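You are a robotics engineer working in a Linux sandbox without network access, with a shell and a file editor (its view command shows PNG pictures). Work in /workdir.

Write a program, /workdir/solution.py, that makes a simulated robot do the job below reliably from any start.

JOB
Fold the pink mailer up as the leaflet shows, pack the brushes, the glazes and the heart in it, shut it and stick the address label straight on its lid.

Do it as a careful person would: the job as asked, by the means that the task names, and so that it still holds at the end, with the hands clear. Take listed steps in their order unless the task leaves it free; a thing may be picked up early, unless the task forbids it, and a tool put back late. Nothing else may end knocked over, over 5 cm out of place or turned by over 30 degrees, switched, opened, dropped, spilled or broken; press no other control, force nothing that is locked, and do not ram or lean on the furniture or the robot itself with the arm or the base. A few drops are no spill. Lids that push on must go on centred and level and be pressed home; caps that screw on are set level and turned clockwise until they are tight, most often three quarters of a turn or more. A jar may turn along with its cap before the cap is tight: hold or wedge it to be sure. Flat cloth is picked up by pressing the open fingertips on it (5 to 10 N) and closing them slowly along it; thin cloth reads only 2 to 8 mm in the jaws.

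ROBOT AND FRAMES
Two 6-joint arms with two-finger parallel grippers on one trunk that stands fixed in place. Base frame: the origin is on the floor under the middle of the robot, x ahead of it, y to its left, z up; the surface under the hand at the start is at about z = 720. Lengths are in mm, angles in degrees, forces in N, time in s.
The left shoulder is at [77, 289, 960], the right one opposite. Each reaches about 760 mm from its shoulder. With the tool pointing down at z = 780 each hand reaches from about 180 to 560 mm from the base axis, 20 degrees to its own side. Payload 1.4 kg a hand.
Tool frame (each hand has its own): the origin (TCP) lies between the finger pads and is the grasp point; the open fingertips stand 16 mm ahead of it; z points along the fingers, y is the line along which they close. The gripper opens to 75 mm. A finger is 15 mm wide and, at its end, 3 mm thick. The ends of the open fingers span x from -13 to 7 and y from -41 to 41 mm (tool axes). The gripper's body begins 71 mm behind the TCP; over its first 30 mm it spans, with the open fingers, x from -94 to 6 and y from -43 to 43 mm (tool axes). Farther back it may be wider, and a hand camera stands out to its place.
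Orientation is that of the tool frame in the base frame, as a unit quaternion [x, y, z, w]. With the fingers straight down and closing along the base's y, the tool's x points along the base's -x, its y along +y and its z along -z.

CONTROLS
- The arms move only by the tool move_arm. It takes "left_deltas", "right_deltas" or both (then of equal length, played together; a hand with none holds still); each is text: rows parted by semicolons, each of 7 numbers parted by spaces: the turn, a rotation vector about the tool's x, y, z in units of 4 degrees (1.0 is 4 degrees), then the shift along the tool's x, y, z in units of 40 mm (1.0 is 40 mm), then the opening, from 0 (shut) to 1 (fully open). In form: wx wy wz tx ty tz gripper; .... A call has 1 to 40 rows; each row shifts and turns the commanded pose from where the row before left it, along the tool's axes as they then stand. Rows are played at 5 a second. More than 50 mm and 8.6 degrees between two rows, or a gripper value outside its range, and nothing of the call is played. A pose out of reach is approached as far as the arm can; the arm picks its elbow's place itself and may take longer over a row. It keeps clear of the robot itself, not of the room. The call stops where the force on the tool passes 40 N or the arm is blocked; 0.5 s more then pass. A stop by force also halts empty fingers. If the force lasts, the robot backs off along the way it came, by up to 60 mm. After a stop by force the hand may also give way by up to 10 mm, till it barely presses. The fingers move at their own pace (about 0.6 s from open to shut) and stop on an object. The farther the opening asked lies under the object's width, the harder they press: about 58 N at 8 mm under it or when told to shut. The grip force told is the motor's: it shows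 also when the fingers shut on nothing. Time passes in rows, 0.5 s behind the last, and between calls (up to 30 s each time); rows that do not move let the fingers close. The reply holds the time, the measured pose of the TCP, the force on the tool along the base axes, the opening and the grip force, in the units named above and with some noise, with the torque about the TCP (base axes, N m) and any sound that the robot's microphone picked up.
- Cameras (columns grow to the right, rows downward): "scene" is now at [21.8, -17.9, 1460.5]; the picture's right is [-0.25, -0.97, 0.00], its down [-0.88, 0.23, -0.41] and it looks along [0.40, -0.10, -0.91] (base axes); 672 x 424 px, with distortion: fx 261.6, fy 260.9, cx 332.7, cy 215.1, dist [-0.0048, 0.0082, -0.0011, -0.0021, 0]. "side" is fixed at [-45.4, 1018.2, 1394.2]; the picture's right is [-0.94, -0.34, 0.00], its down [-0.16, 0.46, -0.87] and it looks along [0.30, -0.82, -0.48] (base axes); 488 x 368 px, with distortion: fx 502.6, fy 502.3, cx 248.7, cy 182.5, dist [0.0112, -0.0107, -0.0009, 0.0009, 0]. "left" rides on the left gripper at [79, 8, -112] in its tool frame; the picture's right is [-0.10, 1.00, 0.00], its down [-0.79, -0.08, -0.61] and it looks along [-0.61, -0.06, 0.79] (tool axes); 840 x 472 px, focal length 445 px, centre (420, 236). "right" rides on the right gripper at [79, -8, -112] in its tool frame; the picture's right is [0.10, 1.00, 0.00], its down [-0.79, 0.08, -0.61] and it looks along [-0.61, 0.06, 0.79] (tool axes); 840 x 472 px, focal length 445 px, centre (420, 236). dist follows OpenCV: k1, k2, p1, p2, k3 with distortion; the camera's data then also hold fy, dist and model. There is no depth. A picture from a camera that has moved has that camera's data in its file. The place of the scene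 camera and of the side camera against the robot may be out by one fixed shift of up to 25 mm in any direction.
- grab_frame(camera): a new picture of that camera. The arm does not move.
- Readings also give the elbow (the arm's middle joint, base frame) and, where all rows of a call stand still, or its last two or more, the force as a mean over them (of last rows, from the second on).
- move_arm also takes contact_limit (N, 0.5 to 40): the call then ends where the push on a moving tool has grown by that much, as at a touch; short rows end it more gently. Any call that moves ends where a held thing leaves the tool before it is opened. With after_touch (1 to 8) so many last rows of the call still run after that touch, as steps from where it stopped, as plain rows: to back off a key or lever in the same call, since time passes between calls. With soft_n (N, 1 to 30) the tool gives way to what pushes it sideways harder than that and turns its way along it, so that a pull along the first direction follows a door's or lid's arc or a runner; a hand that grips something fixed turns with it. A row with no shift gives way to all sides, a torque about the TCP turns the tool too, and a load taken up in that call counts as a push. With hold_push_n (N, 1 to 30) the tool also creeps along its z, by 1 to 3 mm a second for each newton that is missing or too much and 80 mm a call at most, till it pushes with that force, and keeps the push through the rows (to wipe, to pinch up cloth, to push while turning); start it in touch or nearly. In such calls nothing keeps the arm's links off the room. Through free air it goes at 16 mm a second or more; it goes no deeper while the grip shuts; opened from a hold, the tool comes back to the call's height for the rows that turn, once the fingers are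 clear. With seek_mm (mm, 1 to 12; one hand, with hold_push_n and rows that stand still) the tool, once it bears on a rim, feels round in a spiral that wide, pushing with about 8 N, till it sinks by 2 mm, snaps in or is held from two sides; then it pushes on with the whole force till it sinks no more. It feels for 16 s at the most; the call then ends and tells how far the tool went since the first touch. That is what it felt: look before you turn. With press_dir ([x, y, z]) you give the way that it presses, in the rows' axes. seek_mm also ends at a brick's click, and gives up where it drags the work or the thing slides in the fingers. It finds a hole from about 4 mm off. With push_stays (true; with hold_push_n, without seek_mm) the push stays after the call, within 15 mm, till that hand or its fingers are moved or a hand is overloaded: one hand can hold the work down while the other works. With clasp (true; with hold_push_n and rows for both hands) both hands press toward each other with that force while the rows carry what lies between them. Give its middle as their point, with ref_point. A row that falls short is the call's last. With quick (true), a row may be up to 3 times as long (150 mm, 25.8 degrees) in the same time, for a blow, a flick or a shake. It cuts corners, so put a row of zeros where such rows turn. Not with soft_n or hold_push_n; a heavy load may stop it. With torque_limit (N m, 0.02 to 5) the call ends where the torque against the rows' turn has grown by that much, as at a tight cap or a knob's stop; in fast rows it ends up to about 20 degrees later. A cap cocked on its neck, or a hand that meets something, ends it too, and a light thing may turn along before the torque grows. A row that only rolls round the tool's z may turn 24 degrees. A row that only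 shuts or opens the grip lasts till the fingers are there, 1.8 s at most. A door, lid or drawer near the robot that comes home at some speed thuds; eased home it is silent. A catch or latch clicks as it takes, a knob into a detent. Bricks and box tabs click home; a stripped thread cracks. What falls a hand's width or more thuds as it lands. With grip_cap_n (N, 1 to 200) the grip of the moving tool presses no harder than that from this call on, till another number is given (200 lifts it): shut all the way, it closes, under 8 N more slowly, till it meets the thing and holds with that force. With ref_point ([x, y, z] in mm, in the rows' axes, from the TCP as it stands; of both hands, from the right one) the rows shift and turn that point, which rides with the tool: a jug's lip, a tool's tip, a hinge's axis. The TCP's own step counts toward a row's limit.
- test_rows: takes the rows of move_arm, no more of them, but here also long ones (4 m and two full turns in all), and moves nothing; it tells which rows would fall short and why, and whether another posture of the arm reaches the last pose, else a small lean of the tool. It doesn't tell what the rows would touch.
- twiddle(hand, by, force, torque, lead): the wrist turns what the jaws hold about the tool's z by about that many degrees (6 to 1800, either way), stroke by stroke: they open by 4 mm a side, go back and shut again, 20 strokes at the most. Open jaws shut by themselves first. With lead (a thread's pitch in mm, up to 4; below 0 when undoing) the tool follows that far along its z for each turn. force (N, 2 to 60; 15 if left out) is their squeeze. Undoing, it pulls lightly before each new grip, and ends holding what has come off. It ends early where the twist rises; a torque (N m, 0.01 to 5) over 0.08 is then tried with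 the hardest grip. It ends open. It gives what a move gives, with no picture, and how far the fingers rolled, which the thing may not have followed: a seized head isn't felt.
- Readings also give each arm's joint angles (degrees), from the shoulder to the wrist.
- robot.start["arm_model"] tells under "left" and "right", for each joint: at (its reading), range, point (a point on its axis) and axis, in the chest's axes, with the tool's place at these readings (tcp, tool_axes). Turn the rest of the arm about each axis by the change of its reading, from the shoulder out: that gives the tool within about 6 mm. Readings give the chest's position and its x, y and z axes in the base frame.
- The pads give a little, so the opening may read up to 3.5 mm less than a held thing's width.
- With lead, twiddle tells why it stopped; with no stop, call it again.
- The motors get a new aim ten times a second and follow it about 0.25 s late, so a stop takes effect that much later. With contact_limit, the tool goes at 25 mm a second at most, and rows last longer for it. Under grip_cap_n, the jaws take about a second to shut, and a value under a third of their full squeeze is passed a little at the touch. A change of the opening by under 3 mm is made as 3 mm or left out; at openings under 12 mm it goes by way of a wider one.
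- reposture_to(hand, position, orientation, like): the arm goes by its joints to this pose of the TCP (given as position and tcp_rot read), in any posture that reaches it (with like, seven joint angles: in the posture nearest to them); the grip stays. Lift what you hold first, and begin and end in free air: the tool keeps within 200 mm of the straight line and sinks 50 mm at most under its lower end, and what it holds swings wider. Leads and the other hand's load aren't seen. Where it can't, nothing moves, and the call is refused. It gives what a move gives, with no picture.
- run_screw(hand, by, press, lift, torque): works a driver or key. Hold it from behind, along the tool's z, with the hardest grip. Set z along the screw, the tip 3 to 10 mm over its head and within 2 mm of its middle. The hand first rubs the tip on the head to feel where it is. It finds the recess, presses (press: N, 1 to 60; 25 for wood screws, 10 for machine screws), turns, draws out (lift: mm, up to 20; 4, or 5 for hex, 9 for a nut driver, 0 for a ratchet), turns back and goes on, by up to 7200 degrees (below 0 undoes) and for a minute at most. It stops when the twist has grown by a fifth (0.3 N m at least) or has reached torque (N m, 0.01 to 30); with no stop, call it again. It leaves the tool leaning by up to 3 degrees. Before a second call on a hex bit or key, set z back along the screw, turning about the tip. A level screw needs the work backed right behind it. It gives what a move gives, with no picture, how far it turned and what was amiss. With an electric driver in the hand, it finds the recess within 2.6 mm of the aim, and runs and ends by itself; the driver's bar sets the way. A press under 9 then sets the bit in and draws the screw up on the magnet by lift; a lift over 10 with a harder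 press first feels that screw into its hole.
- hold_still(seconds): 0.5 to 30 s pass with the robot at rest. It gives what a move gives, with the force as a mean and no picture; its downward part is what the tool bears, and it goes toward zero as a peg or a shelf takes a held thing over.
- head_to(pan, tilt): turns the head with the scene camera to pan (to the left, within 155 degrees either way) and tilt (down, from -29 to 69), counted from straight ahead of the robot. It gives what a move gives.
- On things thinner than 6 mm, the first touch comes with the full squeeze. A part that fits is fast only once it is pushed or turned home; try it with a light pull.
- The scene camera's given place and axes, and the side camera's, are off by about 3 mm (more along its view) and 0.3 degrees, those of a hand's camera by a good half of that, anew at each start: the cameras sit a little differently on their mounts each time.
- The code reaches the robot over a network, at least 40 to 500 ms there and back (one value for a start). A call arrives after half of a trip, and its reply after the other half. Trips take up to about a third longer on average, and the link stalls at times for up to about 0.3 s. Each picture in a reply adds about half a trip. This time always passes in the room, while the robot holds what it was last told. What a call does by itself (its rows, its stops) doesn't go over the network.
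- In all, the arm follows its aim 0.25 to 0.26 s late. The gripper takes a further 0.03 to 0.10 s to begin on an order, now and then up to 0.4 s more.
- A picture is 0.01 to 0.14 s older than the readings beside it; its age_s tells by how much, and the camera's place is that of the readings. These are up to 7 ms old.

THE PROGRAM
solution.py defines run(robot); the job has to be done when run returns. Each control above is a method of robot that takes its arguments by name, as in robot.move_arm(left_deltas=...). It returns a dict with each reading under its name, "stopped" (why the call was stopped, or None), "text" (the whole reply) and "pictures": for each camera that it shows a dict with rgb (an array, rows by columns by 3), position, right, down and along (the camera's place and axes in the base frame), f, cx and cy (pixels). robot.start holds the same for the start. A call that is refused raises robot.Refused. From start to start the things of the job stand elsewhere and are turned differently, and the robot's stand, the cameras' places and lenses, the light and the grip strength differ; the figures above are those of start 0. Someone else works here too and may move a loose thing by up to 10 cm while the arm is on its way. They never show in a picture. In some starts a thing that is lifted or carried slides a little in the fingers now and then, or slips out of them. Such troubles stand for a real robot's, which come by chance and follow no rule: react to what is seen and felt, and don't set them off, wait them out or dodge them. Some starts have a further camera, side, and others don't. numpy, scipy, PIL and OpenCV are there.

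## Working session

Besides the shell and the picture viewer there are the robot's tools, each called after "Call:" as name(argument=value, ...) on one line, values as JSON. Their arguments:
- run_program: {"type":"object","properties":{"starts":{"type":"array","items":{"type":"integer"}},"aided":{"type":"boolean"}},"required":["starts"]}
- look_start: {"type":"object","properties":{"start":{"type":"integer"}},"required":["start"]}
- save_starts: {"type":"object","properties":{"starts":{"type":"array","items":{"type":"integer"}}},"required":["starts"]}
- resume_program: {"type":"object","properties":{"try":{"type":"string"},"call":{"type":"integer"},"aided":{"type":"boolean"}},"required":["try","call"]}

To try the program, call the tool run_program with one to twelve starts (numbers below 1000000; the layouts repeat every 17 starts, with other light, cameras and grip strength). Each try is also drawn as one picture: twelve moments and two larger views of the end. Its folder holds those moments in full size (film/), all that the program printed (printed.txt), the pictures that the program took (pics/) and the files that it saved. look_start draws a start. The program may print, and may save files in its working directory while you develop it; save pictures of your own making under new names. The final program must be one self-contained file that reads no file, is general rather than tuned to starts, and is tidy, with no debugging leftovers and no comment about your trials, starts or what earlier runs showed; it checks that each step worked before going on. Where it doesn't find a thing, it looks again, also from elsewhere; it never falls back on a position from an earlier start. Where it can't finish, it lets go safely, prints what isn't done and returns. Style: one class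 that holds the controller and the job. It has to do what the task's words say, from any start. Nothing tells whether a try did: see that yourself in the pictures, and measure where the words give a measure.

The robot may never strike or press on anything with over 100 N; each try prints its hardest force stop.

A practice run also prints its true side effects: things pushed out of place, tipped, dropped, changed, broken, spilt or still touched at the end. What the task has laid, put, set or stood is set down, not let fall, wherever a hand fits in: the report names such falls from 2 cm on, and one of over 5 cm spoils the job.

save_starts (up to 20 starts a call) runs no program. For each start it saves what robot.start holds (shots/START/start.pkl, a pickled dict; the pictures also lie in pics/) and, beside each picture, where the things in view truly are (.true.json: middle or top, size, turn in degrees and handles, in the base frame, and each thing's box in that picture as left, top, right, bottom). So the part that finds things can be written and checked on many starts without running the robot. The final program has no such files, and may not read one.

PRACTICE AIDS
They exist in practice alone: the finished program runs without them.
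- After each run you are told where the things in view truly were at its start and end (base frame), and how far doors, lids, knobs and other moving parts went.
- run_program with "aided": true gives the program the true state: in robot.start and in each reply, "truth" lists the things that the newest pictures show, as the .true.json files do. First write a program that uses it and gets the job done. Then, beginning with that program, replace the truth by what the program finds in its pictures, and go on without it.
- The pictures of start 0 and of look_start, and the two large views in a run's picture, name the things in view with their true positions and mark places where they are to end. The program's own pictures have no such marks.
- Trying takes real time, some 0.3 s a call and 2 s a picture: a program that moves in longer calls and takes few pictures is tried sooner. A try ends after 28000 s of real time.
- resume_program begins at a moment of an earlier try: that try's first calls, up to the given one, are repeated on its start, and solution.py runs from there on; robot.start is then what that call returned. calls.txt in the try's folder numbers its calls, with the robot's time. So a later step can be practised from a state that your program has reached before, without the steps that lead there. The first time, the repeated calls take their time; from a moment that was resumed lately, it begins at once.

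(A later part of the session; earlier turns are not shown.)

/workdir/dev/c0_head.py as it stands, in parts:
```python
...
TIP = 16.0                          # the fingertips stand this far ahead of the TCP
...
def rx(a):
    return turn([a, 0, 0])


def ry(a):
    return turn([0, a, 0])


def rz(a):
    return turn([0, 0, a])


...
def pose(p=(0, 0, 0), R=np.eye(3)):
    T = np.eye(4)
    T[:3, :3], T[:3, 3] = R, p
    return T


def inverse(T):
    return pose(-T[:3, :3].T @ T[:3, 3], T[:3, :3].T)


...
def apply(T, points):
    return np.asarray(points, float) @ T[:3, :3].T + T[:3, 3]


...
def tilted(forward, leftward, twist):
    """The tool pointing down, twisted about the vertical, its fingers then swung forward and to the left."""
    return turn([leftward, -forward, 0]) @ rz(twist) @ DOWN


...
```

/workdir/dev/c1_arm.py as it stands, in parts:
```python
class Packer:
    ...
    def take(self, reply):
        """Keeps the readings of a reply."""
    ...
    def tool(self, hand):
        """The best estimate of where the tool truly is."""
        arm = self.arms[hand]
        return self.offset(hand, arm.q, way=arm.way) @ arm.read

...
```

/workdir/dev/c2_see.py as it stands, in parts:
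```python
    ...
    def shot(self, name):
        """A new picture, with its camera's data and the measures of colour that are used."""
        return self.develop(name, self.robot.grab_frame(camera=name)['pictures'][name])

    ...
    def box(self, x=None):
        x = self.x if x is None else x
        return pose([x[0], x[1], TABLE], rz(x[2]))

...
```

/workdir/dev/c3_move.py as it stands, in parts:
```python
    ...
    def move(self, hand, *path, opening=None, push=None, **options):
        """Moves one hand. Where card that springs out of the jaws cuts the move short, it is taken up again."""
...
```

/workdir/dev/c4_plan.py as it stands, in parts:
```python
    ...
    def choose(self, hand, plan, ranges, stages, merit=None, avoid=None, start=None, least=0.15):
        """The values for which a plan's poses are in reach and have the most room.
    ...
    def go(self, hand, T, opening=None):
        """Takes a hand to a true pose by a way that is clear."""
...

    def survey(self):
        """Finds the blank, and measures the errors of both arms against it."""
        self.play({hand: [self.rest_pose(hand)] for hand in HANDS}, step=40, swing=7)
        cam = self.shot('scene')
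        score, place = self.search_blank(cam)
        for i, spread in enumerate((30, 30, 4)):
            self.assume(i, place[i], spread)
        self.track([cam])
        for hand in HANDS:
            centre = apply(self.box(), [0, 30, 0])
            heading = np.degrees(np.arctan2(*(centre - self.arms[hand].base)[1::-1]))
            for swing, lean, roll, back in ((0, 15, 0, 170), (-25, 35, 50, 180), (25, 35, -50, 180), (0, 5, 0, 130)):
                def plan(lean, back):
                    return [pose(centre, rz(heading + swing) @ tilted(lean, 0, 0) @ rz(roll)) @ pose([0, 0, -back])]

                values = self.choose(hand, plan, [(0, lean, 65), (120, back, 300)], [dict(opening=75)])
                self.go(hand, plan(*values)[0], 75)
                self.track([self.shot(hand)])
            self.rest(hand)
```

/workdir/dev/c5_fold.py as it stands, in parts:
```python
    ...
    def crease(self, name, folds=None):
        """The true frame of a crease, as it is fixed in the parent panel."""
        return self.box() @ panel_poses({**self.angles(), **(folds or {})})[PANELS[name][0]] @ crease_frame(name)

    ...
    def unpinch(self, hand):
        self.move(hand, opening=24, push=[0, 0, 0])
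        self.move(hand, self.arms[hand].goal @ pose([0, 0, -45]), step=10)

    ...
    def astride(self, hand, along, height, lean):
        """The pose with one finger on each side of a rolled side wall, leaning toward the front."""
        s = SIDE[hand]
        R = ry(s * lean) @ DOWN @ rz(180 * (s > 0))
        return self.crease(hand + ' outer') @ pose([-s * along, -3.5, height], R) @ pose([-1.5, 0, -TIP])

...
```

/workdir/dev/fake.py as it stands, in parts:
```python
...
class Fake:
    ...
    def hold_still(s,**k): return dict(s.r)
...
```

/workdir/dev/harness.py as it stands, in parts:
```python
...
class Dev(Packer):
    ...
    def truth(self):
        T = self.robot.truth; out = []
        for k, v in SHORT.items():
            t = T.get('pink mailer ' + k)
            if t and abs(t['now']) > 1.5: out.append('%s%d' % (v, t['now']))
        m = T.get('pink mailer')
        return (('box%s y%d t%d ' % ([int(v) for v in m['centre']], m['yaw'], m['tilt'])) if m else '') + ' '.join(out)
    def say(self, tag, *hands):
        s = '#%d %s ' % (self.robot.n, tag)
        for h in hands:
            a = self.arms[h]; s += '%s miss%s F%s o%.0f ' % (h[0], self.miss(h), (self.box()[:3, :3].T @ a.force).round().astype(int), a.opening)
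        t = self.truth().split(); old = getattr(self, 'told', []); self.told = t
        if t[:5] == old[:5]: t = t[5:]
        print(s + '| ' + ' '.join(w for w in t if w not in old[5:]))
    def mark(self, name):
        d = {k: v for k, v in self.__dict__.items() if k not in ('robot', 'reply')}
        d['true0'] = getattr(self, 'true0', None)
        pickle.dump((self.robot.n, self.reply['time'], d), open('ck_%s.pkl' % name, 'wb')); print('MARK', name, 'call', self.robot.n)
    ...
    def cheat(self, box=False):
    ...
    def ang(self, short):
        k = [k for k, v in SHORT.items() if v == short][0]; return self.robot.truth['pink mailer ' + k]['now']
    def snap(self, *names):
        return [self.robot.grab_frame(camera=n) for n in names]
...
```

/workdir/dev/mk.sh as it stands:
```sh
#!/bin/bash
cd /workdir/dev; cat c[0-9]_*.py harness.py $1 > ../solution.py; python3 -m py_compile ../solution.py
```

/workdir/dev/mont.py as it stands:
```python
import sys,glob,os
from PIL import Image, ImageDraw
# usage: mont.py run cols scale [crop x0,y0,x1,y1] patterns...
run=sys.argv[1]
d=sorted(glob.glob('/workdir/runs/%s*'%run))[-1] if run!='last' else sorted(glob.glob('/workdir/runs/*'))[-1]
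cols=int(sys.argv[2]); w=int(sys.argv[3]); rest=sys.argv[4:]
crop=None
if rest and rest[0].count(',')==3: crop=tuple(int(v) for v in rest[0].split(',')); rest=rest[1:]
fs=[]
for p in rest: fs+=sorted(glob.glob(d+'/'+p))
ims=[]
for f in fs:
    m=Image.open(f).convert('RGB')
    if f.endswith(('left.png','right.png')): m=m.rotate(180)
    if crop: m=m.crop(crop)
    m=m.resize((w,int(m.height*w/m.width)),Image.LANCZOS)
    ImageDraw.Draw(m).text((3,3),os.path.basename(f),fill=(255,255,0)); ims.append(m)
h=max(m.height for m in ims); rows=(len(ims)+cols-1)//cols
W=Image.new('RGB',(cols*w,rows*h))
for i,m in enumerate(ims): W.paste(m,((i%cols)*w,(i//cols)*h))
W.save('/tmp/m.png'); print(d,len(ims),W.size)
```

Call:
resume_program(try="029_start8", call=236, aided=true)

```text
start 8: the program ran to its end; ended at 566 s after 25 calls; force stops 0; side effects: kit box right back ear is still touched; kit box left side is still touched; kit box left inner is still touched; kit box left roll is still touched; picture: runs/034_start8/film.png
truly, at the start (base frame, mm): pink mailer middle [375.0, -1.0, 721.0], turned -76.0 degrees; brushes middle [533.0, 399.0, 738.0], turned -58.0 degrees; pink mailer inside top [379.0, 0.0, 723.0], turned -76.0 degrees; glazes middle [471.0, 357.0, 739.0], turned -53.0 degrees; heart middle [419.0, 298.0, 738.0], turned -62.0 degrees; address label middle [413.0, -312.0, 795.0], turned -116.0 degrees; label feeder middle [453.0, -332.0, 757.0], turned -116.0 degrees; pink mailer left inner wall middle [326.0, 192.0, 721.0], turned to 0.0 degrees (shut 90.0, open 0.0); pink mailer left wall top middle [334.0, 159.0, 721.0], turned to -0.0 degrees (shut 90.0, open 0.0); pink mailer left outer wall middle [343.0, 125.0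, 721.0], turned to -0.0 degrees (shut 90.0, open 0.0); pink mailer left back ear middle [432.0, 139.0, 721.0], turned to 0.0 degrees (shut 90.0, open 0.0); pink mailer left front ear middle [259.0, 94.0, 721.0], turned to -0.0 degrees (shut 90.0, open 0.0); goods board middle [471.0, 357.0, 725.0], turned -56.0 degrees; pink mailer right inner wall middle [425.0, -194.0, 721.0], turned to 0.0 degrees (shut 90.0, open 0.0); pink mailer right front ear middle [319.0, -140.0, 721.0], turned to -0.0 degrees (shut 90.0, open 0.0); pink mailer left lid wing middle [523.0, 151.0, 721.0], turned to 0.0 degrees (shut 90.0, open 0.0)
truly, at the end (base frame, mm): pink mailer middle [380.0, -15.0, 721.0], turned -99.0 degrees; brushes middle [533.0, 399.0, 738.0], turned -58.0 degrees; pink mailer inside top [384.0, -16.0, 723.0], turned -99.0 degrees; glazes middle [471.0, 357.0, 739.0], turned -53.0 degrees; heart middle [419.0, 298.0, 738.0], turned -62.0 degrees; address label middle [413.0, -312.0, 795.0], turned -116.0 degrees; pink mailer left back ear middle [431.0, 73.0, 755.0], turned to 89.8 degrees (shut 90.0, open 0.0); pink mailer right back ear middle [401.0, -114.0, 755.0], turned to 91.5 degrees (shut 90.0, open 0.0); pink mailer left inner wall middle [394.0, 76.0, 756.0], turned to 116.4 degrees (shut 90.0, open 0.0); pink mailer left outer wall middle [395.0, 82.0, 753.0], turned to 90.2 degrees (shut 90.0, open 0.0); pink mailer left wall top middle [395.0, 79.0, 786.0], turned to 63.4 degrees (shut 90.0, open 0.0); pink mailer right front ear middle [327.0, -107.0, 755.0], turned to 80.8 degrees (shut 90.0, open 0.0); pink mailer right outer wall middle [359.0, -143.0, 722.0], turned to 0.2 degrees (shut 90.0, open 0.0); pink mailer left front ear middle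 [358.0, 85.0, 755.0], turned to 89.8 degrees (shut 90.0, open 0.0); pink mailer right wall top middle [354.0, -178.0, 722.0], turned to -0.6 degrees (shut 90.0, open 0.0); pink mailer right lid wing middle [435.0, -136.0, 842.0], turned to 0.8 degrees (shut 90.0, open 0.0)
truly, parts that move: pink mailer left inner wall turns from 90 (shut) to 0 (open) degrees: 0 at the start, 0 to 122.1 on the way, 116.4 at the end; pink mailer left wall top turns from 90 (shut) to 0 (open) degrees: -0 at the start, -0 to 63.4 on the way, 63.4 at the end; pink mailer left outer wall turns from 90 (shut) to 0 (open) degrees: -0 at the start, -0 to 92 on the way, 90.2 at the end; pink mailer left back ear turns from 90 (shut) to 0 (open) degrees: 0 at the start, 0 to 105.3 on the way, 89.8 at the end; pink mailer left front ear turns from 90 (shut) to 0 (open) degrees: -0 at the start, -0 to 98 on the way, 89.8 at the end; pink mailer right inner wall turns from 90 (shut) to 0 (open) degrees: 0 at the start, 0 to 15.2 on the way, 15.2 at the end; pink mailer right front ear turns from 90 (shut) to 0 (open) degrees: -0 at the start, -0 to 80.8 on the way, 80.8 at the end; pink mailer left lid wing turns from 90 (shut) to 0 (open) degrees: 0 at the start, 0 to 0.7 on the way, 0.7 at the end
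roll left [20.5  3.5 38.5 33.4 57.1] room 1.03
#240 roll 0 l miss[-0.8 -0.1  0.6] F[-4  1  1] o0 | box[378, -15, 722] y-98 t0 B82 rbe92
#241 roll 1 l miss[ 0.1 -2.6 -5. ] F[-1  2 -1] o0 | box[377, -16, 722] y-98 t0 lo11 lt7 li32
#242 roll 2 l miss[-1.3 -4.3 -4.6] F[-2  1 -1] o40 | box[378, -16, 722] y-98 t0 lo35 lt11 li39
#243 roll 3 l miss[-2.  -2.7 -2.3] F[-2  0  1] o70 | lfe83 lbe98 lo68 lt8 li32
#244 roll 4 l miss[-3.9 -4.6 -2.1] F[-2  0  0] o60 | lfe94 lbe99 lo91 li30
#245 roll 5 l miss[ 1.4 -0.9  5.5] F[-1  0  1] o48 | box[378, -16, 721] y-98 t0 lfe98 lbe105 lo92 lt26 li46
#246 roll 6 l miss[2.5 7.4 8.3] F[ 0 -1  3] o35 | lfe97 lbe103 lo91 lt53 li51
#247 roll 7 l miss[1.5 8.  8.7] F[-1 -2  4] o23 | lfe89 lbe91 lo88 lt46 li94
#248 roll 8 l miss[ 4.5  8.6 11.6] F[-2 -3  6] o13 | box[378, -16, 722] y-98 t0 lbe90 lo89 lt44 li116
#249 squeezed l miss[ 4.5  8.6 11.6] F[-2 -3  6] o13 | box[378, -16, 721] y-98 t0 lbe89 lt43 li117
#249 sq l miss[ 4.5  8.6 11.6] F[-2 -3  6] o13 | 
    ff 45.5 [34.4 -5.9 50.6] lean 41 89.8 43.7 117.7
MARK sq call 249
  !250 ['left hand out of reach, approached as far as the arm can: row 1 (row 1: the']
#251 deep l miss[ 4.1 15.4 10.9] F[-2  0 19] o14 | box[380, -15, 721] y-99 t0 rbe91 lo90 lt49 li122
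#252 pressed l miss[2.1 9.2 2.2] F[-2 -2 28] o13 | lt52 li120
#252 seat l miss[2.1 9.2 2.2] F[-2 -2 28] o13 | 
    ff 3.6 [33.9 -6.3 14.1] lean 53 90.3 52.5 120.9
#256 cap10 l miss[0.1 9.1 1.1] F[-1 -1 26] o9 | lt60 li119
    ff 9.2 [33.8 -4.5 13. ] lean 52 90.4 60.2 119.4
#257 push l miss[ 2.   6.9 -1.3] F[-2  3 33] o9 | lt61 li118
    ff 9.7 [31.5 -6.4 10.6] lean 52 90.3 61.6 118.1
#259 full l miss[ 1.2  7.  -1.5] F[ 0  0 33] o8 | lt63 li116
    ff 51.6 [31.6 -5.5 10.4] lean 52 90.2 63.3 116.4
MARK deep call 261
box[380, -15, 721] y-99 t0 F78 B82 lfe89 lbe89 rfe80 rbe91 lo90 lt63 li116 ri15
```

View /workdir/runs/034_start8/film.png

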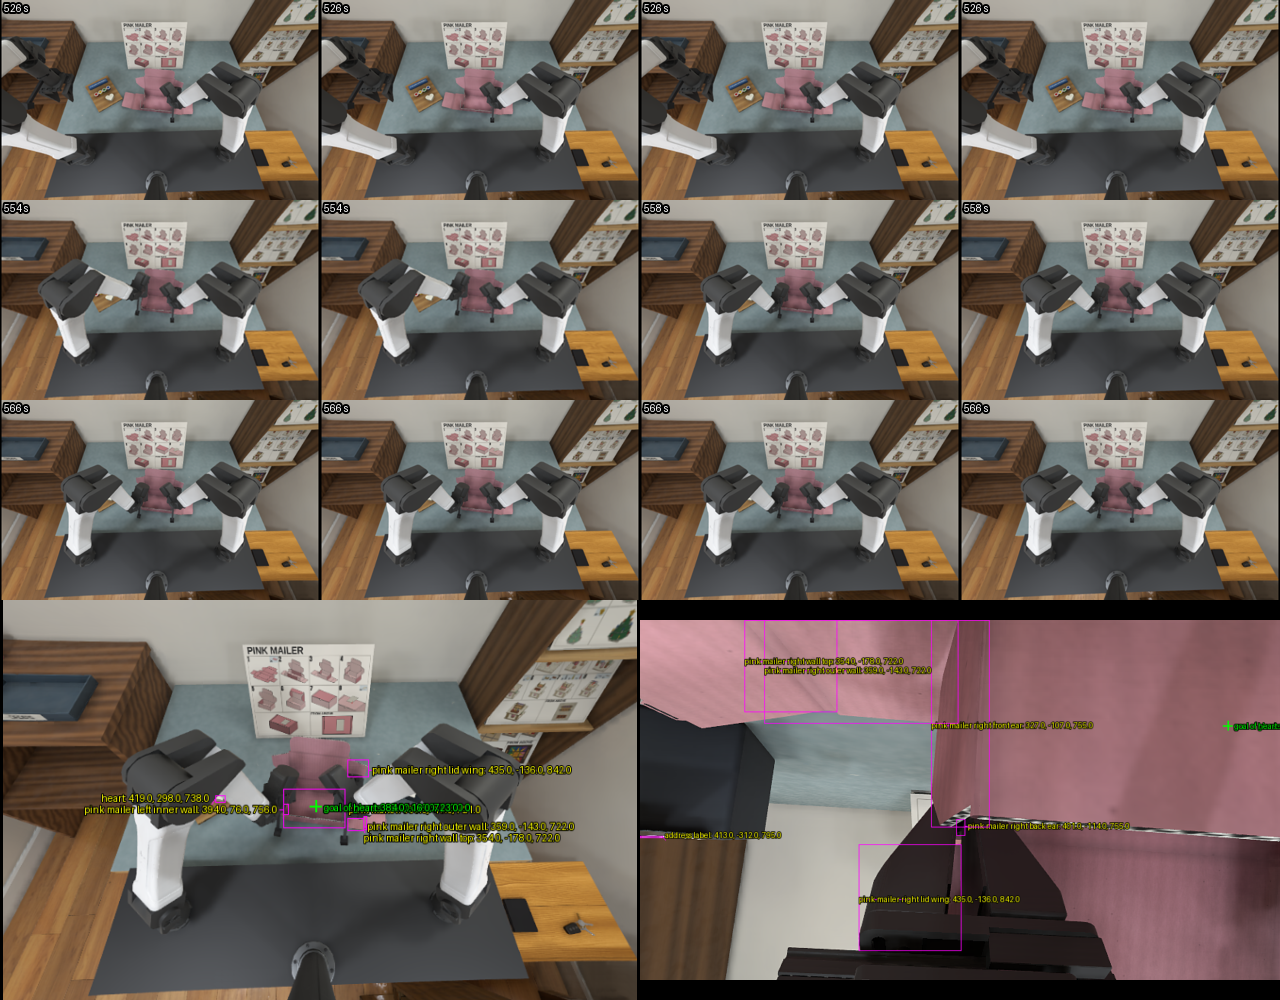

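```bash
cd /workdir && python3 - <<'EOF'
p='/workdir/dev/c4_plan.py'; s=open(p).read()
s=s.replace('''    def survey(self):''','''    def look(self, hand, point, way, far=(120, 160, 280), slack=25):
        """A picture of a point by a hand's camera, taken about along a direction."""
        heading, lean = np.degrees(np.arctan2(way[1], way[0])), np.degrees(np.arctan2(np.hypot(*way[:2]), -way[2]))

        def plan(heading, lean, roll, far):
            return [pose(point, rz(heading) @ tilted(lean, 0, 0) @ rz(roll)) @ pose([0, 0, -far], ry(25)) @ pose([-79, 0, 112])]

        ranges = [heading + np.array([-slack, 0, slack]), lean + np.array([-slack, 0, slack]), (-180, 0, 180), far]
        self.go(hand, plan(*self.choose(hand, plan, ranges, [dict(opening=75)], least=0.5))[0], 75)
        return self.shot(hand)

    def survey(self):''')
open(p,'w').write(s)
EOF
cat > dev/e23.py <<'EOF'
CK='/workdir/runs/034_start8/ck_deep.pkl'
def experiment(j):
    j.WHY=0.6
    j.move('right', push=[0,0,0]); j.unpinch('right'); j.say('off','right'); j.snap('scene'); j.cheat(True); print(j.truth())
    B=j.box()
    for way in ((-1,0.1,-0.6),(-1,0.5,-0.35)):
        j.look('right', apply(B,[-95,-20,55]), B[:3,:3]@way, far=(150,190,280), slack=12); print(j.truth())
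    j.mark('looked')
EOF
bash dev/mk.sh e23.py
```

```text
(no output)
```

Call:
resume_program(try="034_start8", call=261, aided=true)

```text
start 8: the program ran to its end; ended at 581 s after 8 calls; force stops 0; side effects: kit box left side is still touched; kit box left inner is still touched; kit box left roll is still touched; picture: runs/035_start8/film.png
truly, at the start (base frame, mm): pink mailer middle [375.0, -1.0, 721.0], turned -76.0 degrees; brushes middle [533.0, 399.0, 738.0], turned -58.0 degrees; pink mailer inside top [379.0, 0.0, 723.0], turned -76.0 degrees; glazes middle [471.0, 357.0, 739.0], turned -53.0 degrees; heart middle [419.0, 298.0, 738.0], turned -62.0 degrees; address label middle [413.0, -312.0, 795.0], turned -116.0 degrees; label feeder middle [453.0, -332.0, 757.0], turned -116.0 degrees; pink mailer left inner wall middle [326.0, 192.0, 721.0], turned to 0.0 degrees (shut 90.0, open 0.0); pink mailer left wall top middle [334.0, 159.0, 721.0], turned to -0.0 degrees (shut 90.0, open 0.0); pink mailer left outer wall middle [343.0, 125.0, 721.0], turned to -0.0 degrees (shut 90.0, open 0.0); pink mailer left back ear middle [432.0, 139.0, 721.0], turned to 0.0 degrees (shut 90.0, open 0.0); pink mailer left front ear middle [259.0, 94.0, 721.0], turned to -0.0 degrees (shut 90.0, open 0.0); goods board middle [471.0, 357.0, 725.0], turned -56.0 degrees; pink mailer right inner wall middle [425.0, -194.0, 721.0], turned to 0.0 degrees (shut 90.0, open 0.0); pink mailer right front ear middle [319.0, -140.0, 721.0], turned to -0.0 degrees (shut 90.0, open 0.0); pink mailer left lid wing middle [523.0, 151.0, 721.0], turned to 0.0 degrees (shut 90.0, open 0.0)
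truly, at the end (base frame, mm): pink mailer middle [381.0, -16.0, 722.0], turned -99.0 degrees; brushes middle [533.0, 399.0, 738.0], turned -58.0 degrees; glazes middle [471.0, 357.0, 739.0], turned -53.0 degrees; heart middle [419.0, 298.0, 738.0], turned -62.0 degrees; pink mailer left back ear middle [432.0, 73.0, 755.0], turned to 89.7 degrees (shut 90.0, open 0.0); pink mailer left inner wall middle [395.0, 75.0, 756.0], turned to 115.6 degrees (shut 90.0, open 0.0); pink mailer left outer wall middle [396.0, 82.0, 753.0], turned to 90.2 degrees (shut 90.0, open 0.0); pink mailer left wall top middle [395.0, 79.0, 786.0], turned to 64.3 degrees (shut 90.0, open 0.0); pink mailer front wall middle [318.0, -6.0, 753.0], turned to 82.5 degrees (shut 90.0, open 0.0); pink mailer left front ear middle [359.0, 84.0, 755.0], turned to 89.7 degrees (shut 90.0, open 0.0); pink mailer left lid wing middle [471.0, 83.0, 841.0], turned to 0.7 degrees (shut 90.0, open 0.0); pink mailer back wall middle [443.0, -25.0, 754.0], turned to 82.4 degrees (shut 90.0, open 0.0); pink mailer right front ear middle [329.0, -108.0, 757.0], turned to 80.8 degrees (shut 90.0, open 0.0); pink mailer lid middle [455.0, -26.0, 842.0], turned to -0.1 degrees (shut 90.0, open 0.0); pink mailer right back ear middle [403.0, -114.0, 757.0], turned to 91.5 degrees (shut 90.0, open 0.0); pink mailer right lid wing middle [438.0, -135.0, 844.0], turned to 0.8 degrees (shut 90.0, open 0.0)
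truly, parts that move: pink mailer left inner wall turns from 90 (shut) to 0 (open) degrees: 0 at the start, 0 to 122.1 on the way, 115.6 at the end; pink mailer left wall top turns from 90 (shut) to 0 (open) degrees: -0 at the start, -0 to 64.3 on the way, 64.3 at the end; pink mailer left outer wall turns from 90 (shut) to 0 (open) degrees: -0 at the start, -0 to 92 on the way, 90.2 at the end; pink mailer left back ear turns from 90 (shut) to 0 (open) degrees: 0 at the start, 0 to 105.3 on the way, 89.7 at the end; pink mailer left front ear turns from 90 (shut) to 0 (open) degrees: -0 at the start, -0 to 98 on the way, 89.7 at the end; pink mailer right inner wall turns from 90 (shut) to 0 (open) degrees: 0 at the start, 0 to 15.2 on the way, 15.2 at the end; pink mailer right front ear turns from 90 (shut) to 0 (open) degrees: -0 at the start, -0 to 80.8 on the way, 80.8 at the end; pink mailer left lid wing turns from 90 (shut) to 0 (open) degrees: 0 at the start, 0 to 0.7 on the way, 0.7 at the end
#264 off r miss[ 0.4  1.  -2. ] F[-2  2 -1] o24 | box[380, -15, 722] y-99 t0 li115
box[380, -15, 722] y-99 t0 B82 lfe89 lbe89 rfe80 rbe91 lo90 lt63 li115
box[381, -16, 722] y-99 t0 F82 B82 lfe89 lbe89 rfe80 rbe91 lo90 lt64 li115
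box[381, -16, 722] y-99 t1 F82 B82 lfe89 lbe89 rfe80 rbe91 lo90 lt64 li115
MARK looked call 269
```

```bash
cd /workdir && python3 dev/mont.py last 2 840 'pics/*right.png' 2>&1 | tail -1
```

```text
/workdir/runs/035_start8 2 (1680, 472)
```

View /tmp/m.png

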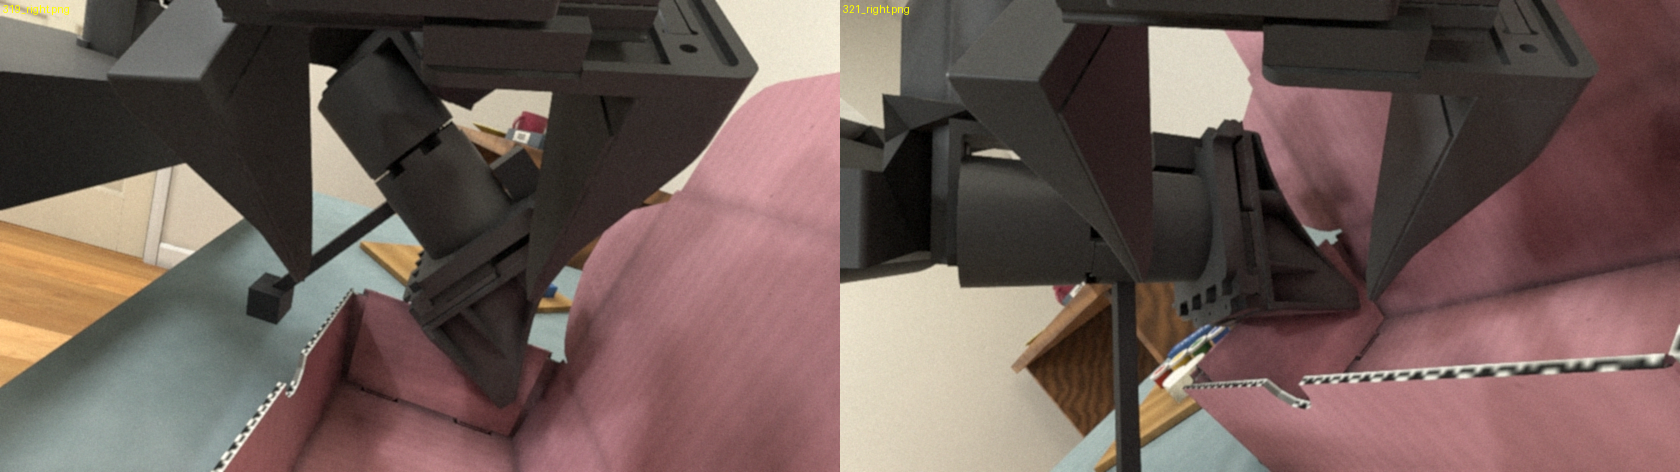

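```bash
cd /workdir && python3 dev/mont.py last 1 1300 220,250,600,460 'pics/319_right.png' 2>&1 | tail -1
```

```text
/workdir/runs/035_start8 1 (1300, 718)
```

View /tmp/m.png

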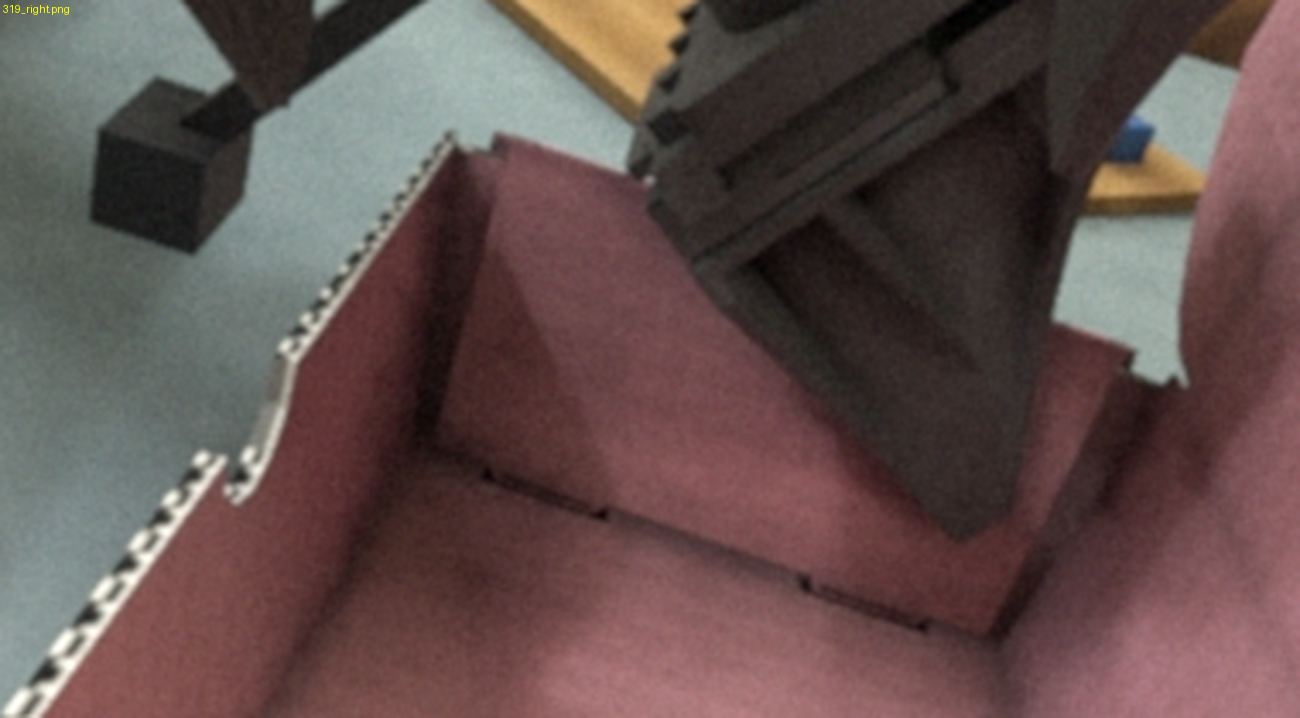

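```bash
cd /workdir
cat > dev/e24.py <<'EOF'
CK='/workdir/runs/034_start8/ck_sq.pkl'
def experiment(j):
    hand='left'; j.WHY=0.6
    def s(t):
        j.say(t,hand); j.cheat(True); T=inverse(j.crease('left outer'))@j.tool(hand); print('    ff',j.reply['left_finger_force'],apply(T,[1.5,0,TIP]), 'lean %.0f'%np.degrees(np.arcsin(T[0,2])), j.ang('lo'),j.ang('lt'),j.ang('li'))
    j.move(hand, opening=16, firm=False); s('16')
    C=j.crease('back'); G=j.arms['right'].goal
    j.move('right', C@pose(R=rx(9))@inverse(C)@G, step=3, swing=2); j.snap('scene'); print(j.truth())
    j.move(hand, j.astride(hand, 26, 20, 46), push=[0, 0, -5], step=4, swing=2, firm=False); s('mid')
    j.move(hand, j.astride(hand, 26, 12, 46), push=[0, 0, -10], step=4, swing=2, firm=False); s('deep'); j.mark('deep')
    j.move(hand, push=[0,0,-18], firm=False); s('push')
    for k in range(3):
        j.move(hand, opening=0, grip_cap_n=12, firm=False); j.take(j.robot.hold_still(seconds=1)); s('cap')
        j.move(hand, opening=15, firm=False); s('open')
    j.snap('scene','right'); print(j.truth())
EOF
bash dev/mk.sh e24.py
```

```text
(no output)
```

Call:
resume_program(try="034_start8", call=249, aided=true)

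```text
start 8: the program ran to its end; ended at 577 s after 19 calls; force stops 0; side effects: kit box right back ear is still touched; kit box left side is still touched; kit box left inner is still touched; kit box left roll is still touched; picture: runs/036_start8/film.png
truly, at the start (base frame, mm): pink mailer middle [375.0, -1.0, 721.0], turned -76.0 degrees; brushes middle [533.0, 399.0, 738.0], turned -58.0 degrees; pink mailer inside top [379.0, 0.0, 723.0], turned -76.0 degrees; glazes middle [471.0, 357.0, 739.0], turned -53.0 degrees; heart middle [419.0, 298.0, 738.0], turned -62.0 degrees; address label middle [413.0, -312.0, 795.0], turned -116.0 degrees; label feeder middle [453.0, -332.0, 757.0], turned -116.0 degrees; pink mailer left inner wall middle [326.0, 192.0, 721.0], turned to 0.0 degrees (shut 90.0, open 0.0); pink mailer left wall top middle [334.0, 159.0, 721.0], turned to -0.0 degrees (shut 90.0, open 0.0); pink mailer left outer wall middle [343.0, 125.0, 721.0], turned to -0.0 degrees (shut 90.0, open 0.0); pink mailer left back ear middle [432.0, 139.0, 721.0], turned to 0.0 degrees (shut 90.0, open 0.0); pink mailer left front ear middle [259.0, 94.0, 721.0], turned to -0.0 degrees (shut 90.0, open 0.0); goods board middle [471.0, 357.0, 725.0], turned -56.0 degrees; pink mailer right inner wall middle [425.0, -194.0, 721.0], turned to 0.0 degrees (shut 90.0, open 0.0); pink mailer right front ear middle [319.0, -140.0, 721.0], turned to -0.0 degrees (shut 90.0, open 0.0); pink mailer left lid wing middle [523.0, 151.0, 721.0], turned to 0.0 degrees (shut 90.0, open 0.0)
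truly, at the end (base frame, mm): pink mailer middle [374.0, -15.0, 722.0], turned -96.0 degrees; brushes middle [533.0, 399.0, 738.0], turned -58.0 degrees; pink mailer inside top [378.0, -16.0, 723.0], turned -96.0 degrees; glazes middle [471.0, 357.0, 739.0], turned -53.0 degrees; heart middle [419.0, 298.0, 738.0], turned -62.0 degrees; address label middle [413.0, -312.0, 795.0], turned -116.0 degrees; pink mailer left back ear middle [418.0, 76.0, 753.0], turned to 89.5 degrees (shut 90.0, open 0.0); pink mailer right back ear middle [398.0, -112.0, 753.0], turned to 93.0 degrees (shut 90.0, open 0.0); pink mailer left outer wall middle [385.0, 83.0, 753.0], turned to 89.5 degrees (shut 90.0, open 0.0); pink mailer left inner wall middle [384.0, 74.0, 756.0], turned to 103.1 degrees (shut 90.0, open 0.0); pink mailer left wall top middle [385.0, 80.0, 786.0], turned to 71.3 degrees (shut 90.0, open 0.0); pink mailer right front ear middle [327.0, -110.0, 755.0], turned to 79.0 degrees (shut 90.0, open 0.0); pink mailer right outer wall middle [360.0, -144.0, 722.0], turned to 0.3 degrees (shut 90.0, open 0.0); pink mailer left front ear middle [348.0, 83.0, 755.0], turned to 89.5 degrees (shut 90.0, open 0.0); pink mailer right wall top middle [357.0, -179.0, 722.0], turned to -0.6 degrees (shut 90.0, open 0.0); pink mailer right lid wing middle [427.0, -132.0, 843.0], turned to 0.8 degrees (shut 90.0, open 0.0)
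truly, parts that move: pink mailer left inner wall turns from 90 (shut) to 0 (open) degrees: 0 at the start, 0 to 119.7 on the way, 103.1 at the end; pink mailer left wall top turns from 90 (shut) to 0 (open) degrees: -0 at the start, -0 to 71.3 on the way, 71.3 at the end; pink mailer left outer wall turns from 90 (shut) to 0 (open) degrees: -0 at the start, -0 to 92 on the way, 89.5 at the end; pink mailer left back ear turns from 90 (shut) to 0 (open) degrees: 0 at the start, 0 to 105.3 on the way, 89.5 at the end; pink mailer left front ear turns from 90 (shut) to 0 (open) degrees: -0 at the start, -0 to 98 on the way, 89.5 at the end; pink mailer right inner wall turns from 90 (shut) to 0 (open) degrees: 0 at the start, 0 to 15.2 on the way, 15.2 at the end; pink mailer right front ear turns from 90 (shut) to 0 (open) degrees: -0 at the start, -0 to 80.8 on the way, 79 at the end; pink mailer left lid wing turns from 90 (shut) to 0 (open) degrees: 0 at the start, 0 to 0.7 on the way, 0.7 at the end
  !250 ['left hand out of reach, approached as far as the arm can: row 1 (row 1: the']
#250 16 l miss[0. 0. 0.] F[0 0 2] o17 | lfe90 lt42 li110
    ff 5.4 [36.8 -6.5 52.8] lean 42 89.7 42.8 110.5
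box[378, -16, 722] y-98 t0 lfe89 lbe89 rfe79 rbe91 lo89 lt42 li111
#253 mid l miss[ 5.  13.7 10.4] F[-2 -3 15] o17 | lfe89 rfe79 rbe91 lt50 li115
    ff 7.4 [39.8 -8.5 30.3] lean 52 89.7 50.6 115.2
#254 deep l miss[ 5.3 12.7  7.3] F[ 0 -1 18] o17 | lt53 li114
    ff 10.4 [38.8 -8.8 19.2] lean 51 89.6 53.8 114.7
MARK deep call 254
  !255 ['stopped in row 2 (left hand): the held thing left the tool; the commanded p']
  !256 ['stopped in row 3 (left hand): the held thing left the tool; the commanded p']
#257 push l miss[ 4.5 -0.1 -1.4] F[ 1  7 14] o16 | box[376, -15, 721] y-97 t0 rbe92 lo90 lt55 li116
    ff 1.0 [29.5 -9.2 10.6] lean 45 90.0 55.9 116.3
#259 cap l miss[ 1.5 -0.8 -2.1] F[ 0  5 14] o9 | box[376, -16, 721] y-97 t0 lfe90 lt60 li119
    ff 10.1 [28.9 -5.3 10. ] lean 45 90.4 60.0 119.6
#260 open l miss[ 3.6 -2.1 -2.6] F[ 1  6 15] o15 | box[376, -15, 721] y-97 t0 lfe89 lo89 lt62 li110
    ff 0.6 [27.6 -8.3  9.5] lean 44 89.8 62.9 110.9
#262 cap l miss[ 0.9 -2.4 -3.1] F[-1  6 14] o9 | box[375, -15, 721] y-97 t0 lo90 lt66 li113
    ff 28.6 [28.3 -5.5  8.9] lean 44 90.2 66.1 113.8
#263 open l miss[ 2.8 -3.7 -3.5] F[ 1  7 14] o15 | box[375, -15, 721] y-96 t0 lo89 lt69 li105
    ff 0.0 [28.6 -7.9  8.6] lean 44 89.6 69.0 105.4
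#265 cap l miss[ 0.6 -3.9 -3.9] F[ 0  5 17] o9 | lo90 li110
    ff 13.3 [28.4 -5.8  8.1] lean 44 90.1 69.9 110.1
#266 open l miss[ 2.6 -4.8 -4.1] F[ 0  6 16] o15 | box[374, -15, 721] y-96 t0 rbe93 lo89 lt71 li103
    ff 0.1 [28.5 -7.6  7.9] lean 44 89.5 71.2 103.2
box[374, -15, 722] y-96 t0 lfe89 lbe89 rfe79 rbe93 lo89 lt71 li103
```

```bash
cd /workdir && cat > dev/e25.py <<'EOF'
CK='/workdir/runs/036_start8/ck_deep.pkl'
def experiment(j):
    hand='left'; j.WHY=0.6
    def s(t):
        j.say(t,hand); j.cheat(True); T=inverse(j.crease('left outer'))@j.tool(hand); print('    ff',j.reply['left_finger_force'],apply(T,[1.5,0,TIP]), 'lean %.0f'%np.degrees(np.arcsin(T[0,2])), j.ang('lo'),j.ang('lt'),j.ang('li'))
    j.move(hand, opening=0, grip_cap_n=10, firm=False); j.take(j.robot.hold_still(seconds=.5)); s('cap')
    j.arms[hand].bearing=np.array([6,0,-71.])
    j.move(hand, j.astride(hand, 30, 12, 49), push=[0,0,-22], step=2, firm=False); s('push')
    for k in range(5):
        j.move(hand, opening=14, firm=False); s('open')
        j.move(hand, opening=0, grip_cap_n=10, firm=False); j.take(j.robot.hold_still(seconds=1)); s('cap')
        if k==2: j.move(hand, push=[0,0,-30], firm=False); s('push')
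    j.snap('scene','right'); print(j.truth()); j.mark('end')
EOF
bash dev/mk.sh e25.py
```

```text
(no output)
```

Call:
resume_program(try="036_start8", call=254, aided=true)

```text
start 8: the program ran to its end; ended at 582 s after 21 calls; force stops 0; side effects: kit box right back ear is still touched; kit box left side is still touched; kit box left inner is still touched; kit box right front ear is still touched; kit box left roll is still touched; picture: runs/037_start8/film.png
truly, at the start (base frame, mm): pink mailer middle [375.0, -1.0, 721.0], turned -76.0 degrees; brushes middle [533.0, 399.0, 738.0], turned -58.0 degrees; pink mailer inside top [379.0, 0.0, 723.0], turned -76.0 degrees; glazes middle [471.0, 357.0, 739.0], turned -53.0 degrees; heart middle [419.0, 298.0, 738.0], turned -62.0 degrees; address label middle [413.0, -312.0, 795.0], turned -116.0 degrees; label feeder middle [453.0, -332.0, 757.0], turned -116.0 degrees; pink mailer left inner wall middle [326.0, 192.0, 721.0], turned to 0.0 degrees (shut 90.0, open 0.0); pink mailer left wall top middle [334.0, 159.0, 721.0], turned to -0.0 degrees (shut 90.0, open 0.0); pink mailer left outer wall middle [343.0, 125.0, 721.0], turned to -0.0 degrees (shut 90.0, open 0.0); pink mailer left back ear middle [432.0, 139.0, 721.0], turned to 0.0 degrees (shut 90.0, open 0.0); pink mailer left front ear middle [259.0, 94.0, 721.0], turned to -0.0 degrees (shut 90.0, open 0.0); goods board middle [471.0, 357.0, 725.0], turned -56.0 degrees; pink mailer right inner wall middle [425.0, -194.0, 721.0], turned to 0.0 degrees (shut 90.0, open 0.0); pink mailer right front ear middle [319.0, -140.0, 721.0], turned to -0.0 degrees (shut 90.0, open 0.0); pink mailer left lid wing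 middle [523.0, 151.0, 721.0], turned to 0.0 degrees (shut 90.0, open 0.0)
truly, at the end (base frame, mm): pink mailer middle [378.0, -16.0, 721.0], turned -98.0 degrees; brushes middle [533.0, 399.0, 738.0], turned -58.0 degrees; pink mailer inside top [382.0, -16.0, 723.0], turned -98.0 degrees; glazes middle [471.0, 357.0, 739.0], turned -53.0 degrees; heart middle [419.0, 298.0, 738.0], turned -62.0 degrees; address label middle [413.0, -312.0, 795.0], turned -116.0 degrees; pink mailer right back ear middle [398.0, -114.0, 753.0], turned to 91.3 degrees (shut 90.0, open 0.0); pink mailer left inner wall middle [391.0, 71.0, 756.0], turned to 95.6 degrees (shut 90.0, open 0.0); pink mailer left outer wall middle [393.0, 82.0, 753.0], turned to 89.3 degrees (shut 90.0, open 0.0); pink mailer left wall top middle [392.0, 79.0, 785.0], turned to 75.5 degrees (shut 90.0, open 0.0); pink mailer right front ear middle [327.0, -109.0, 755.0], turned to 78.6 degrees (shut 90.0, open 0.0); pink mailer right outer wall middle [360.0, -144.0, 722.0], turned to 0.2 degrees (shut 90.0, open 0.0); pink mailer left front ear middle [356.0, 84.0, 755.0], turned to 89.6 degrees (shut 90.0, open 0.0); pink mailer right wall top middle [354.0, -179.0, 722.0], turned to -0.6 degrees (shut 90.0, open 0.0); pink mailer left lid wing middle [458.0, 84.0, 843.0], turned to 0.7 degrees (shut 90.0, open 0.0); pink mailer right lid wing middle [426.0, -134.0, 843.0], turned to 0.8 degrees (shut 90.0, open 0.0)
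truly, parts that move: pink mailer left inner wall turns from 90 (shut) to 0 (open) degrees: 0 at the start, 0 to 120.1 on the way, 95.6 at the end; pink mailer left wall top turns from 90 (shut) to 0 (open) degrees: -0 at the start, -0 to 75.5 on the way, 75.5 at the end; pink mailer left outer wall turns from 90 (shut) to 0 (open) degrees: -0 at the start, -0 to 90.4 on the way, 89.3 at the end; pink mailer left back ear turns from 90 (shut) to 0 (open) degrees: 0 at the start, 0 to 0 on the way, 0 at the end; pink mailer left front ear turns from 90 (shut) to 0 (open) degrees: -0 at the start, -0 to 90.3 on the way, 89.6 at the end; pink mailer right inner wall turns from 90 (shut) to 0 (open) degrees: 0 at the start, 0 to 0 on the way, 0 at the end; pink mailer right front ear turns from 90 (shut) to 0 (open) degrees: -0 at the start, -0 to 80.8 on the way, 78.6 at the end; pink mailer left lid wing turns from 90 (shut) to 0 (open) degrees: 0 at the start, 0 to 0.7 on the way, 0.7 at the end
#256 cap l miss[ 3.7 12.7  6.8] F[-2 -2 23] o14 | B88 lo90 lt55 li117
    ff 5.9 [38.8 -7.2 18.7] lean 51 90.0 55.1 117.9
#257 push l miss[0.3 4.7 0.7] F[-2 -2 36] o10 | lfe90 lt58 li120
    ff 7.8 [34.8 -3.9 12.7] lean 52 90.4 58.0 120.1
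#258 open l miss[0.5 6.1 1.5] F[-2 -3 32] o14 | lfe89 rfe78 lo89 lt64 li108
    ff 2.6 [36.2 -4.  13.5] lean 53 89.6 64.5 108.4
#260 cap l miss[-0.6  5.9  1.1] F[-1 -2 30] o9 | lfe90 lo90 lt69 li110
    ff 8.6 [36.  -2.9 13. ] lean 53 90.0 69.3 110.7
#261 open l miss[0.6 7.2 1.2] F[ 0 -3 31] o16 | lo89 lt75 li95
    ff 8.8 [37.3 -4.1 13.1] lean 54 89.6 75.0 95.8
#263 cap l miss[0.5 7.2 1.2] F[-2 -3 31] o16 | 
    ff 8.6 [37.3 -4.  13.1] lean 54 89.6 75.0 95.9
#264 open l miss[0.5 7.2 1.2] F[-2 -3 30] o16 | 
    ff 8.7 [37.3 -4.  13.1] lean 54 89.6 75.0 95.9
#266 cap l miss[0.5 7.2 1.2] F[-2 -3 31] o16 | li96
    ff 7.9 [37.2 -4.  13.1] lean 54 89.5 75.0 96.0
#267 push l miss[ 3.1  4.8 -0.8] F[-3 -2 38] o16 | lfe89 li95
    ff 8.3 [34.9 -6.6 11.1] lean 53 89.3 75.4 95.6
#268 open l miss[ 2.2  5.3 -0.8] F[-2 -2 39] o16 | 
    ff 8.7 [35.4 -5.7 11.2] lean 53 89.3 75.4 95.6
#270 cap l miss[ 2.2  5.3 -0.8] F[-2 -2 39] o16 | 
    ff 8.1 [35.4 -5.7 11.2] lean 53 89.3 75.5 95.6
#271 open l miss[ 2.3  5.3 -0.8] F[-3 -2 38] o16 | 
    ff 8.5 [35.4 -5.8 11.2] lean 53 89.3 75.5 95.6
#273 cap l miss[ 2.3  5.3 -0.8] F[-3 -2 39] o16 | 
    ff 8.3 [35.4 -5.8 11.2] lean 53 89.3 75.5 95.6
box[378, -16, 721] y-98 t0 B88 lfe89 rfe78 rbe91 lo89 lt75 li95
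MARK end call 275
```

```bash
cd /workdir && cat > dev/e26.py <<'EOF'
CK='/workdir/runs/037_start8/ck_end.pkl'
def experiment(j):
    hand='left'; j.WHY=0.6
    def s(t):
        j.say(t,hand); j.cheat(True); T=inverse(j.crease('left outer'))@j.tool(hand); print('    ff',j.reply['left_finger_force'],apply(T,[1.5,0,TIP]), 'lean %.0f'%np.degrees(np.arcsin(T[0,2])), j.ang('lo'),j.ang('lt'),j.ang('li'))
    j.move(hand, push=[0,0,-20], firm=False); s('push')
    j.move(hand, opening=0, grip_cap_n=25, firm=False); j.take(j.robot.hold_still(seconds=1)); s('cap25')
    j.move(hand, opening=0, grip_cap_n=200, firm=False); j.take(j.robot.hold_still(seconds=1)); s('full')
    for k in range(2):
        j.move(hand, opening=13, firm=False); s('open')
        j.move(hand, opening=0, firm=False); j.take(j.robot.hold_still(seconds=1)); s('full')
    j.snap('scene','right'); print(j.truth()); j.mark('end')
EOF
bash dev/mk.sh e26.py
```

```text
(no output)
```

Call:
resume_program(try="037_start8", call=275, aided=true)

```text
start 8: the program ran to its end; ended at 598 s after 13 calls; force stops 0; side effects: kit box right back ear is still touched; kit box left side is still touched; kit box left inner is still touched; kit box right front ear is still touched; kit box left roll is still touched; picture: runs/038_start8/film.png
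truly, at the start (base frame, mm): pink mailer middle [375.0, -1.0, 721.0], turned -76.0 degrees; brushes middle [533.0, 399.0, 738.0], turned -58.0 degrees; pink mailer inside top [379.0, 0.0, 723.0], turned -76.0 degrees; glazes middle [471.0, 357.0, 739.0], turned -53.0 degrees; heart middle [419.0, 298.0, 738.0], turned -62.0 degrees; address label middle [413.0, -312.0, 795.0], turned -116.0 degrees; label feeder middle [453.0, -332.0, 757.0], turned -116.0 degrees; pink mailer left inner wall middle [326.0, 192.0, 721.0], turned to 0.0 degrees (shut 90.0, open 0.0); pink mailer left wall top middle [334.0, 159.0, 721.0], turned to -0.0 degrees (shut 90.0, open 0.0); pink mailer left outer wall middle [343.0, 125.0, 721.0], turned to -0.0 degrees (shut 90.0, open 0.0); pink mailer left back ear middle [432.0, 139.0, 721.0], turned to 0.0 degrees (shut 90.0, open 0.0); pink mailer left front ear middle [259.0, 94.0, 721.0], turned to -0.0 degrees (shut 90.0, open 0.0); goods board middle [471.0, 357.0, 725.0], turned -56.0 degrees; pink mailer right inner wall middle [425.0, -194.0, 721.0], turned to 0.0 degrees (shut 90.0, open 0.0); pink mailer right front ear middle [319.0, -140.0, 721.0], turned to -0.0 degrees (shut 90.0, open 0.0); pink mailer left lid wing middle [523.0, 151.0, 721.0], turned to 0.0 degrees (shut 90.0, open 0.0)
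truly, at the end (base frame, mm): pink mailer middle [378.0, -16.0, 721.0], turned -98.0 degrees; brushes middle [533.0, 399.0, 738.0], turned -58.0 degrees; pink mailer inside top [382.0, -16.0, 723.0], turned -98.0 degrees; glazes middle [471.0, 357.0, 739.0], turned -53.0 degrees; heart middle [419.0, 298.0, 738.0], turned -62.0 degrees; address label middle [413.0, -312.0, 795.0], turned -116.0 degrees; pink mailer right back ear middle [398.0, -114.0, 753.0], turned to 91.5 degrees (shut 90.0, open 0.0); pink mailer left inner wall middle [392.0, 75.0, 754.0], turned to 97.8 degrees (shut 90.0, open 0.0); pink mailer left outer wall middle [393.0, 82.0, 753.0], turned to 90.0 degrees (shut 90.0, open 0.0); pink mailer left wall top middle [392.0, 78.0, 785.0], turned to 82.7 degrees (shut 90.0, open 0.0); pink mailer right front ear middle [328.0, -109.0, 754.0], turned to 78.4 degrees (shut 90.0, open 0.0); pink mailer right outer wall middle [359.0, -144.0, 722.0], turned to 0.2 degrees (shut 90.0, open 0.0); pink mailer left front ear middle [356.0, 84.0, 754.0], turned to 89.6 degrees (shut 90.0, open 0.0); pink mailer right wall top middle [354.0, -179.0, 722.0], turned to -0.6 degrees (shut 90.0, open 0.0); pink mailer left lid wing middle [458.0, 84.0, 843.0], turned to 0.7 degrees (shut 90.0, open 0.0); pink mailer right lid wing middle [426.0, -134.0, 843.0], turned to 0.8 degrees (shut 90.0, open 0.0)
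truly, parts that move: pink mailer left inner wall turns from 90 (shut) to 0 (open) degrees: 0 at the start, 0 to 120.1 on the way, 97.8 at the end; pink mailer left wall top turns from 90 (shut) to 0 (open) degrees: -0 at the start, -0 to 82.7 on the way, 82.7 at the end; pink mailer left outer wall turns from 90 (shut) to 0 (open) degrees: -0 at the start, -0 to 90.4 on the way, 90 at the end; pink mailer left back ear turns from 90 (shut) to 0 (open) degrees: 0 at the start, 0 to 0 on the way, 0 at the end; pink mailer left front ear turns from 90 (shut) to 0 (open) degrees: -0 at the start, -0 to 90.8 on the way, 89.6 at the end; pink mailer right inner wall turns from 90 (shut) to 0 (open) degrees: 0 at the start, 0 to 0 on the way, 0 at the end; pink mailer right front ear turns from 90 (shut) to 0 (open) degrees: -0 at the start, -0 to 79.3 on the way, 78.4 at the end; pink mailer left lid wing turns from 90 (shut) to 0 (open) degrees: 0 at the start, 0 to 0.7 on the way, 0.7 at the end
#276 push l miss[1.9 6.7 1.4] F[-2 -3 30] o16 | 
    ff 8.5 [36.8 -5.4 13.3] lean 54 89.2 75.5 95.6
#278 cap25 l miss[1.6 6.8 1.5] F[-3 -3 31] o15 | B88 lfe90 lt74 li97
    ff 21.9 [36.9 -5.1 13.4] lean 54 89.6 74.4 97.0
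#280 full l miss[1.1 6.6 1.6] F[-2 -3 32] o12 | lo90 lt70 li104
    ff 51.9 [36.7 -4.6 13.5] lean 54 90.1 70.5 104.1
#281 open l miss[0.9 6.9 2.1] F[-2 -4 28] o13 | lt69 li105
    ff 1.5 [37.  -4.4 14.1] lean 54 90.1 69.8 105.2
#283 full l miss[-0.5  7.2  2. ] F[-3 -2 27] o9 | lfe89 lt71 li108
    ff 52.0 [37.3 -3.  13.9] lean 54 90.0 71.9 108.3
  !284 ['heard: click, click']
#284 open l miss[1.  7.3 1.6] F[-2 -1 25] o13 | lfe90 lt79 li99
    ff 1.0 [37.4 -4.5 13.6] lean 54 90.4 79.6 99.7
#286 full l miss[0.1 7.  1.3] F[-2 -2 26] o9 | lfe89 lt82 li97
    ff 52.0 [37.1 -3.5 13.2] lean 54 90.1 82.6 97.8
box[378, -16, 721] y-98 t0 B88 lfe89 rfe78 rbe91 lo90 lt82 li97
MARK end call 288
```

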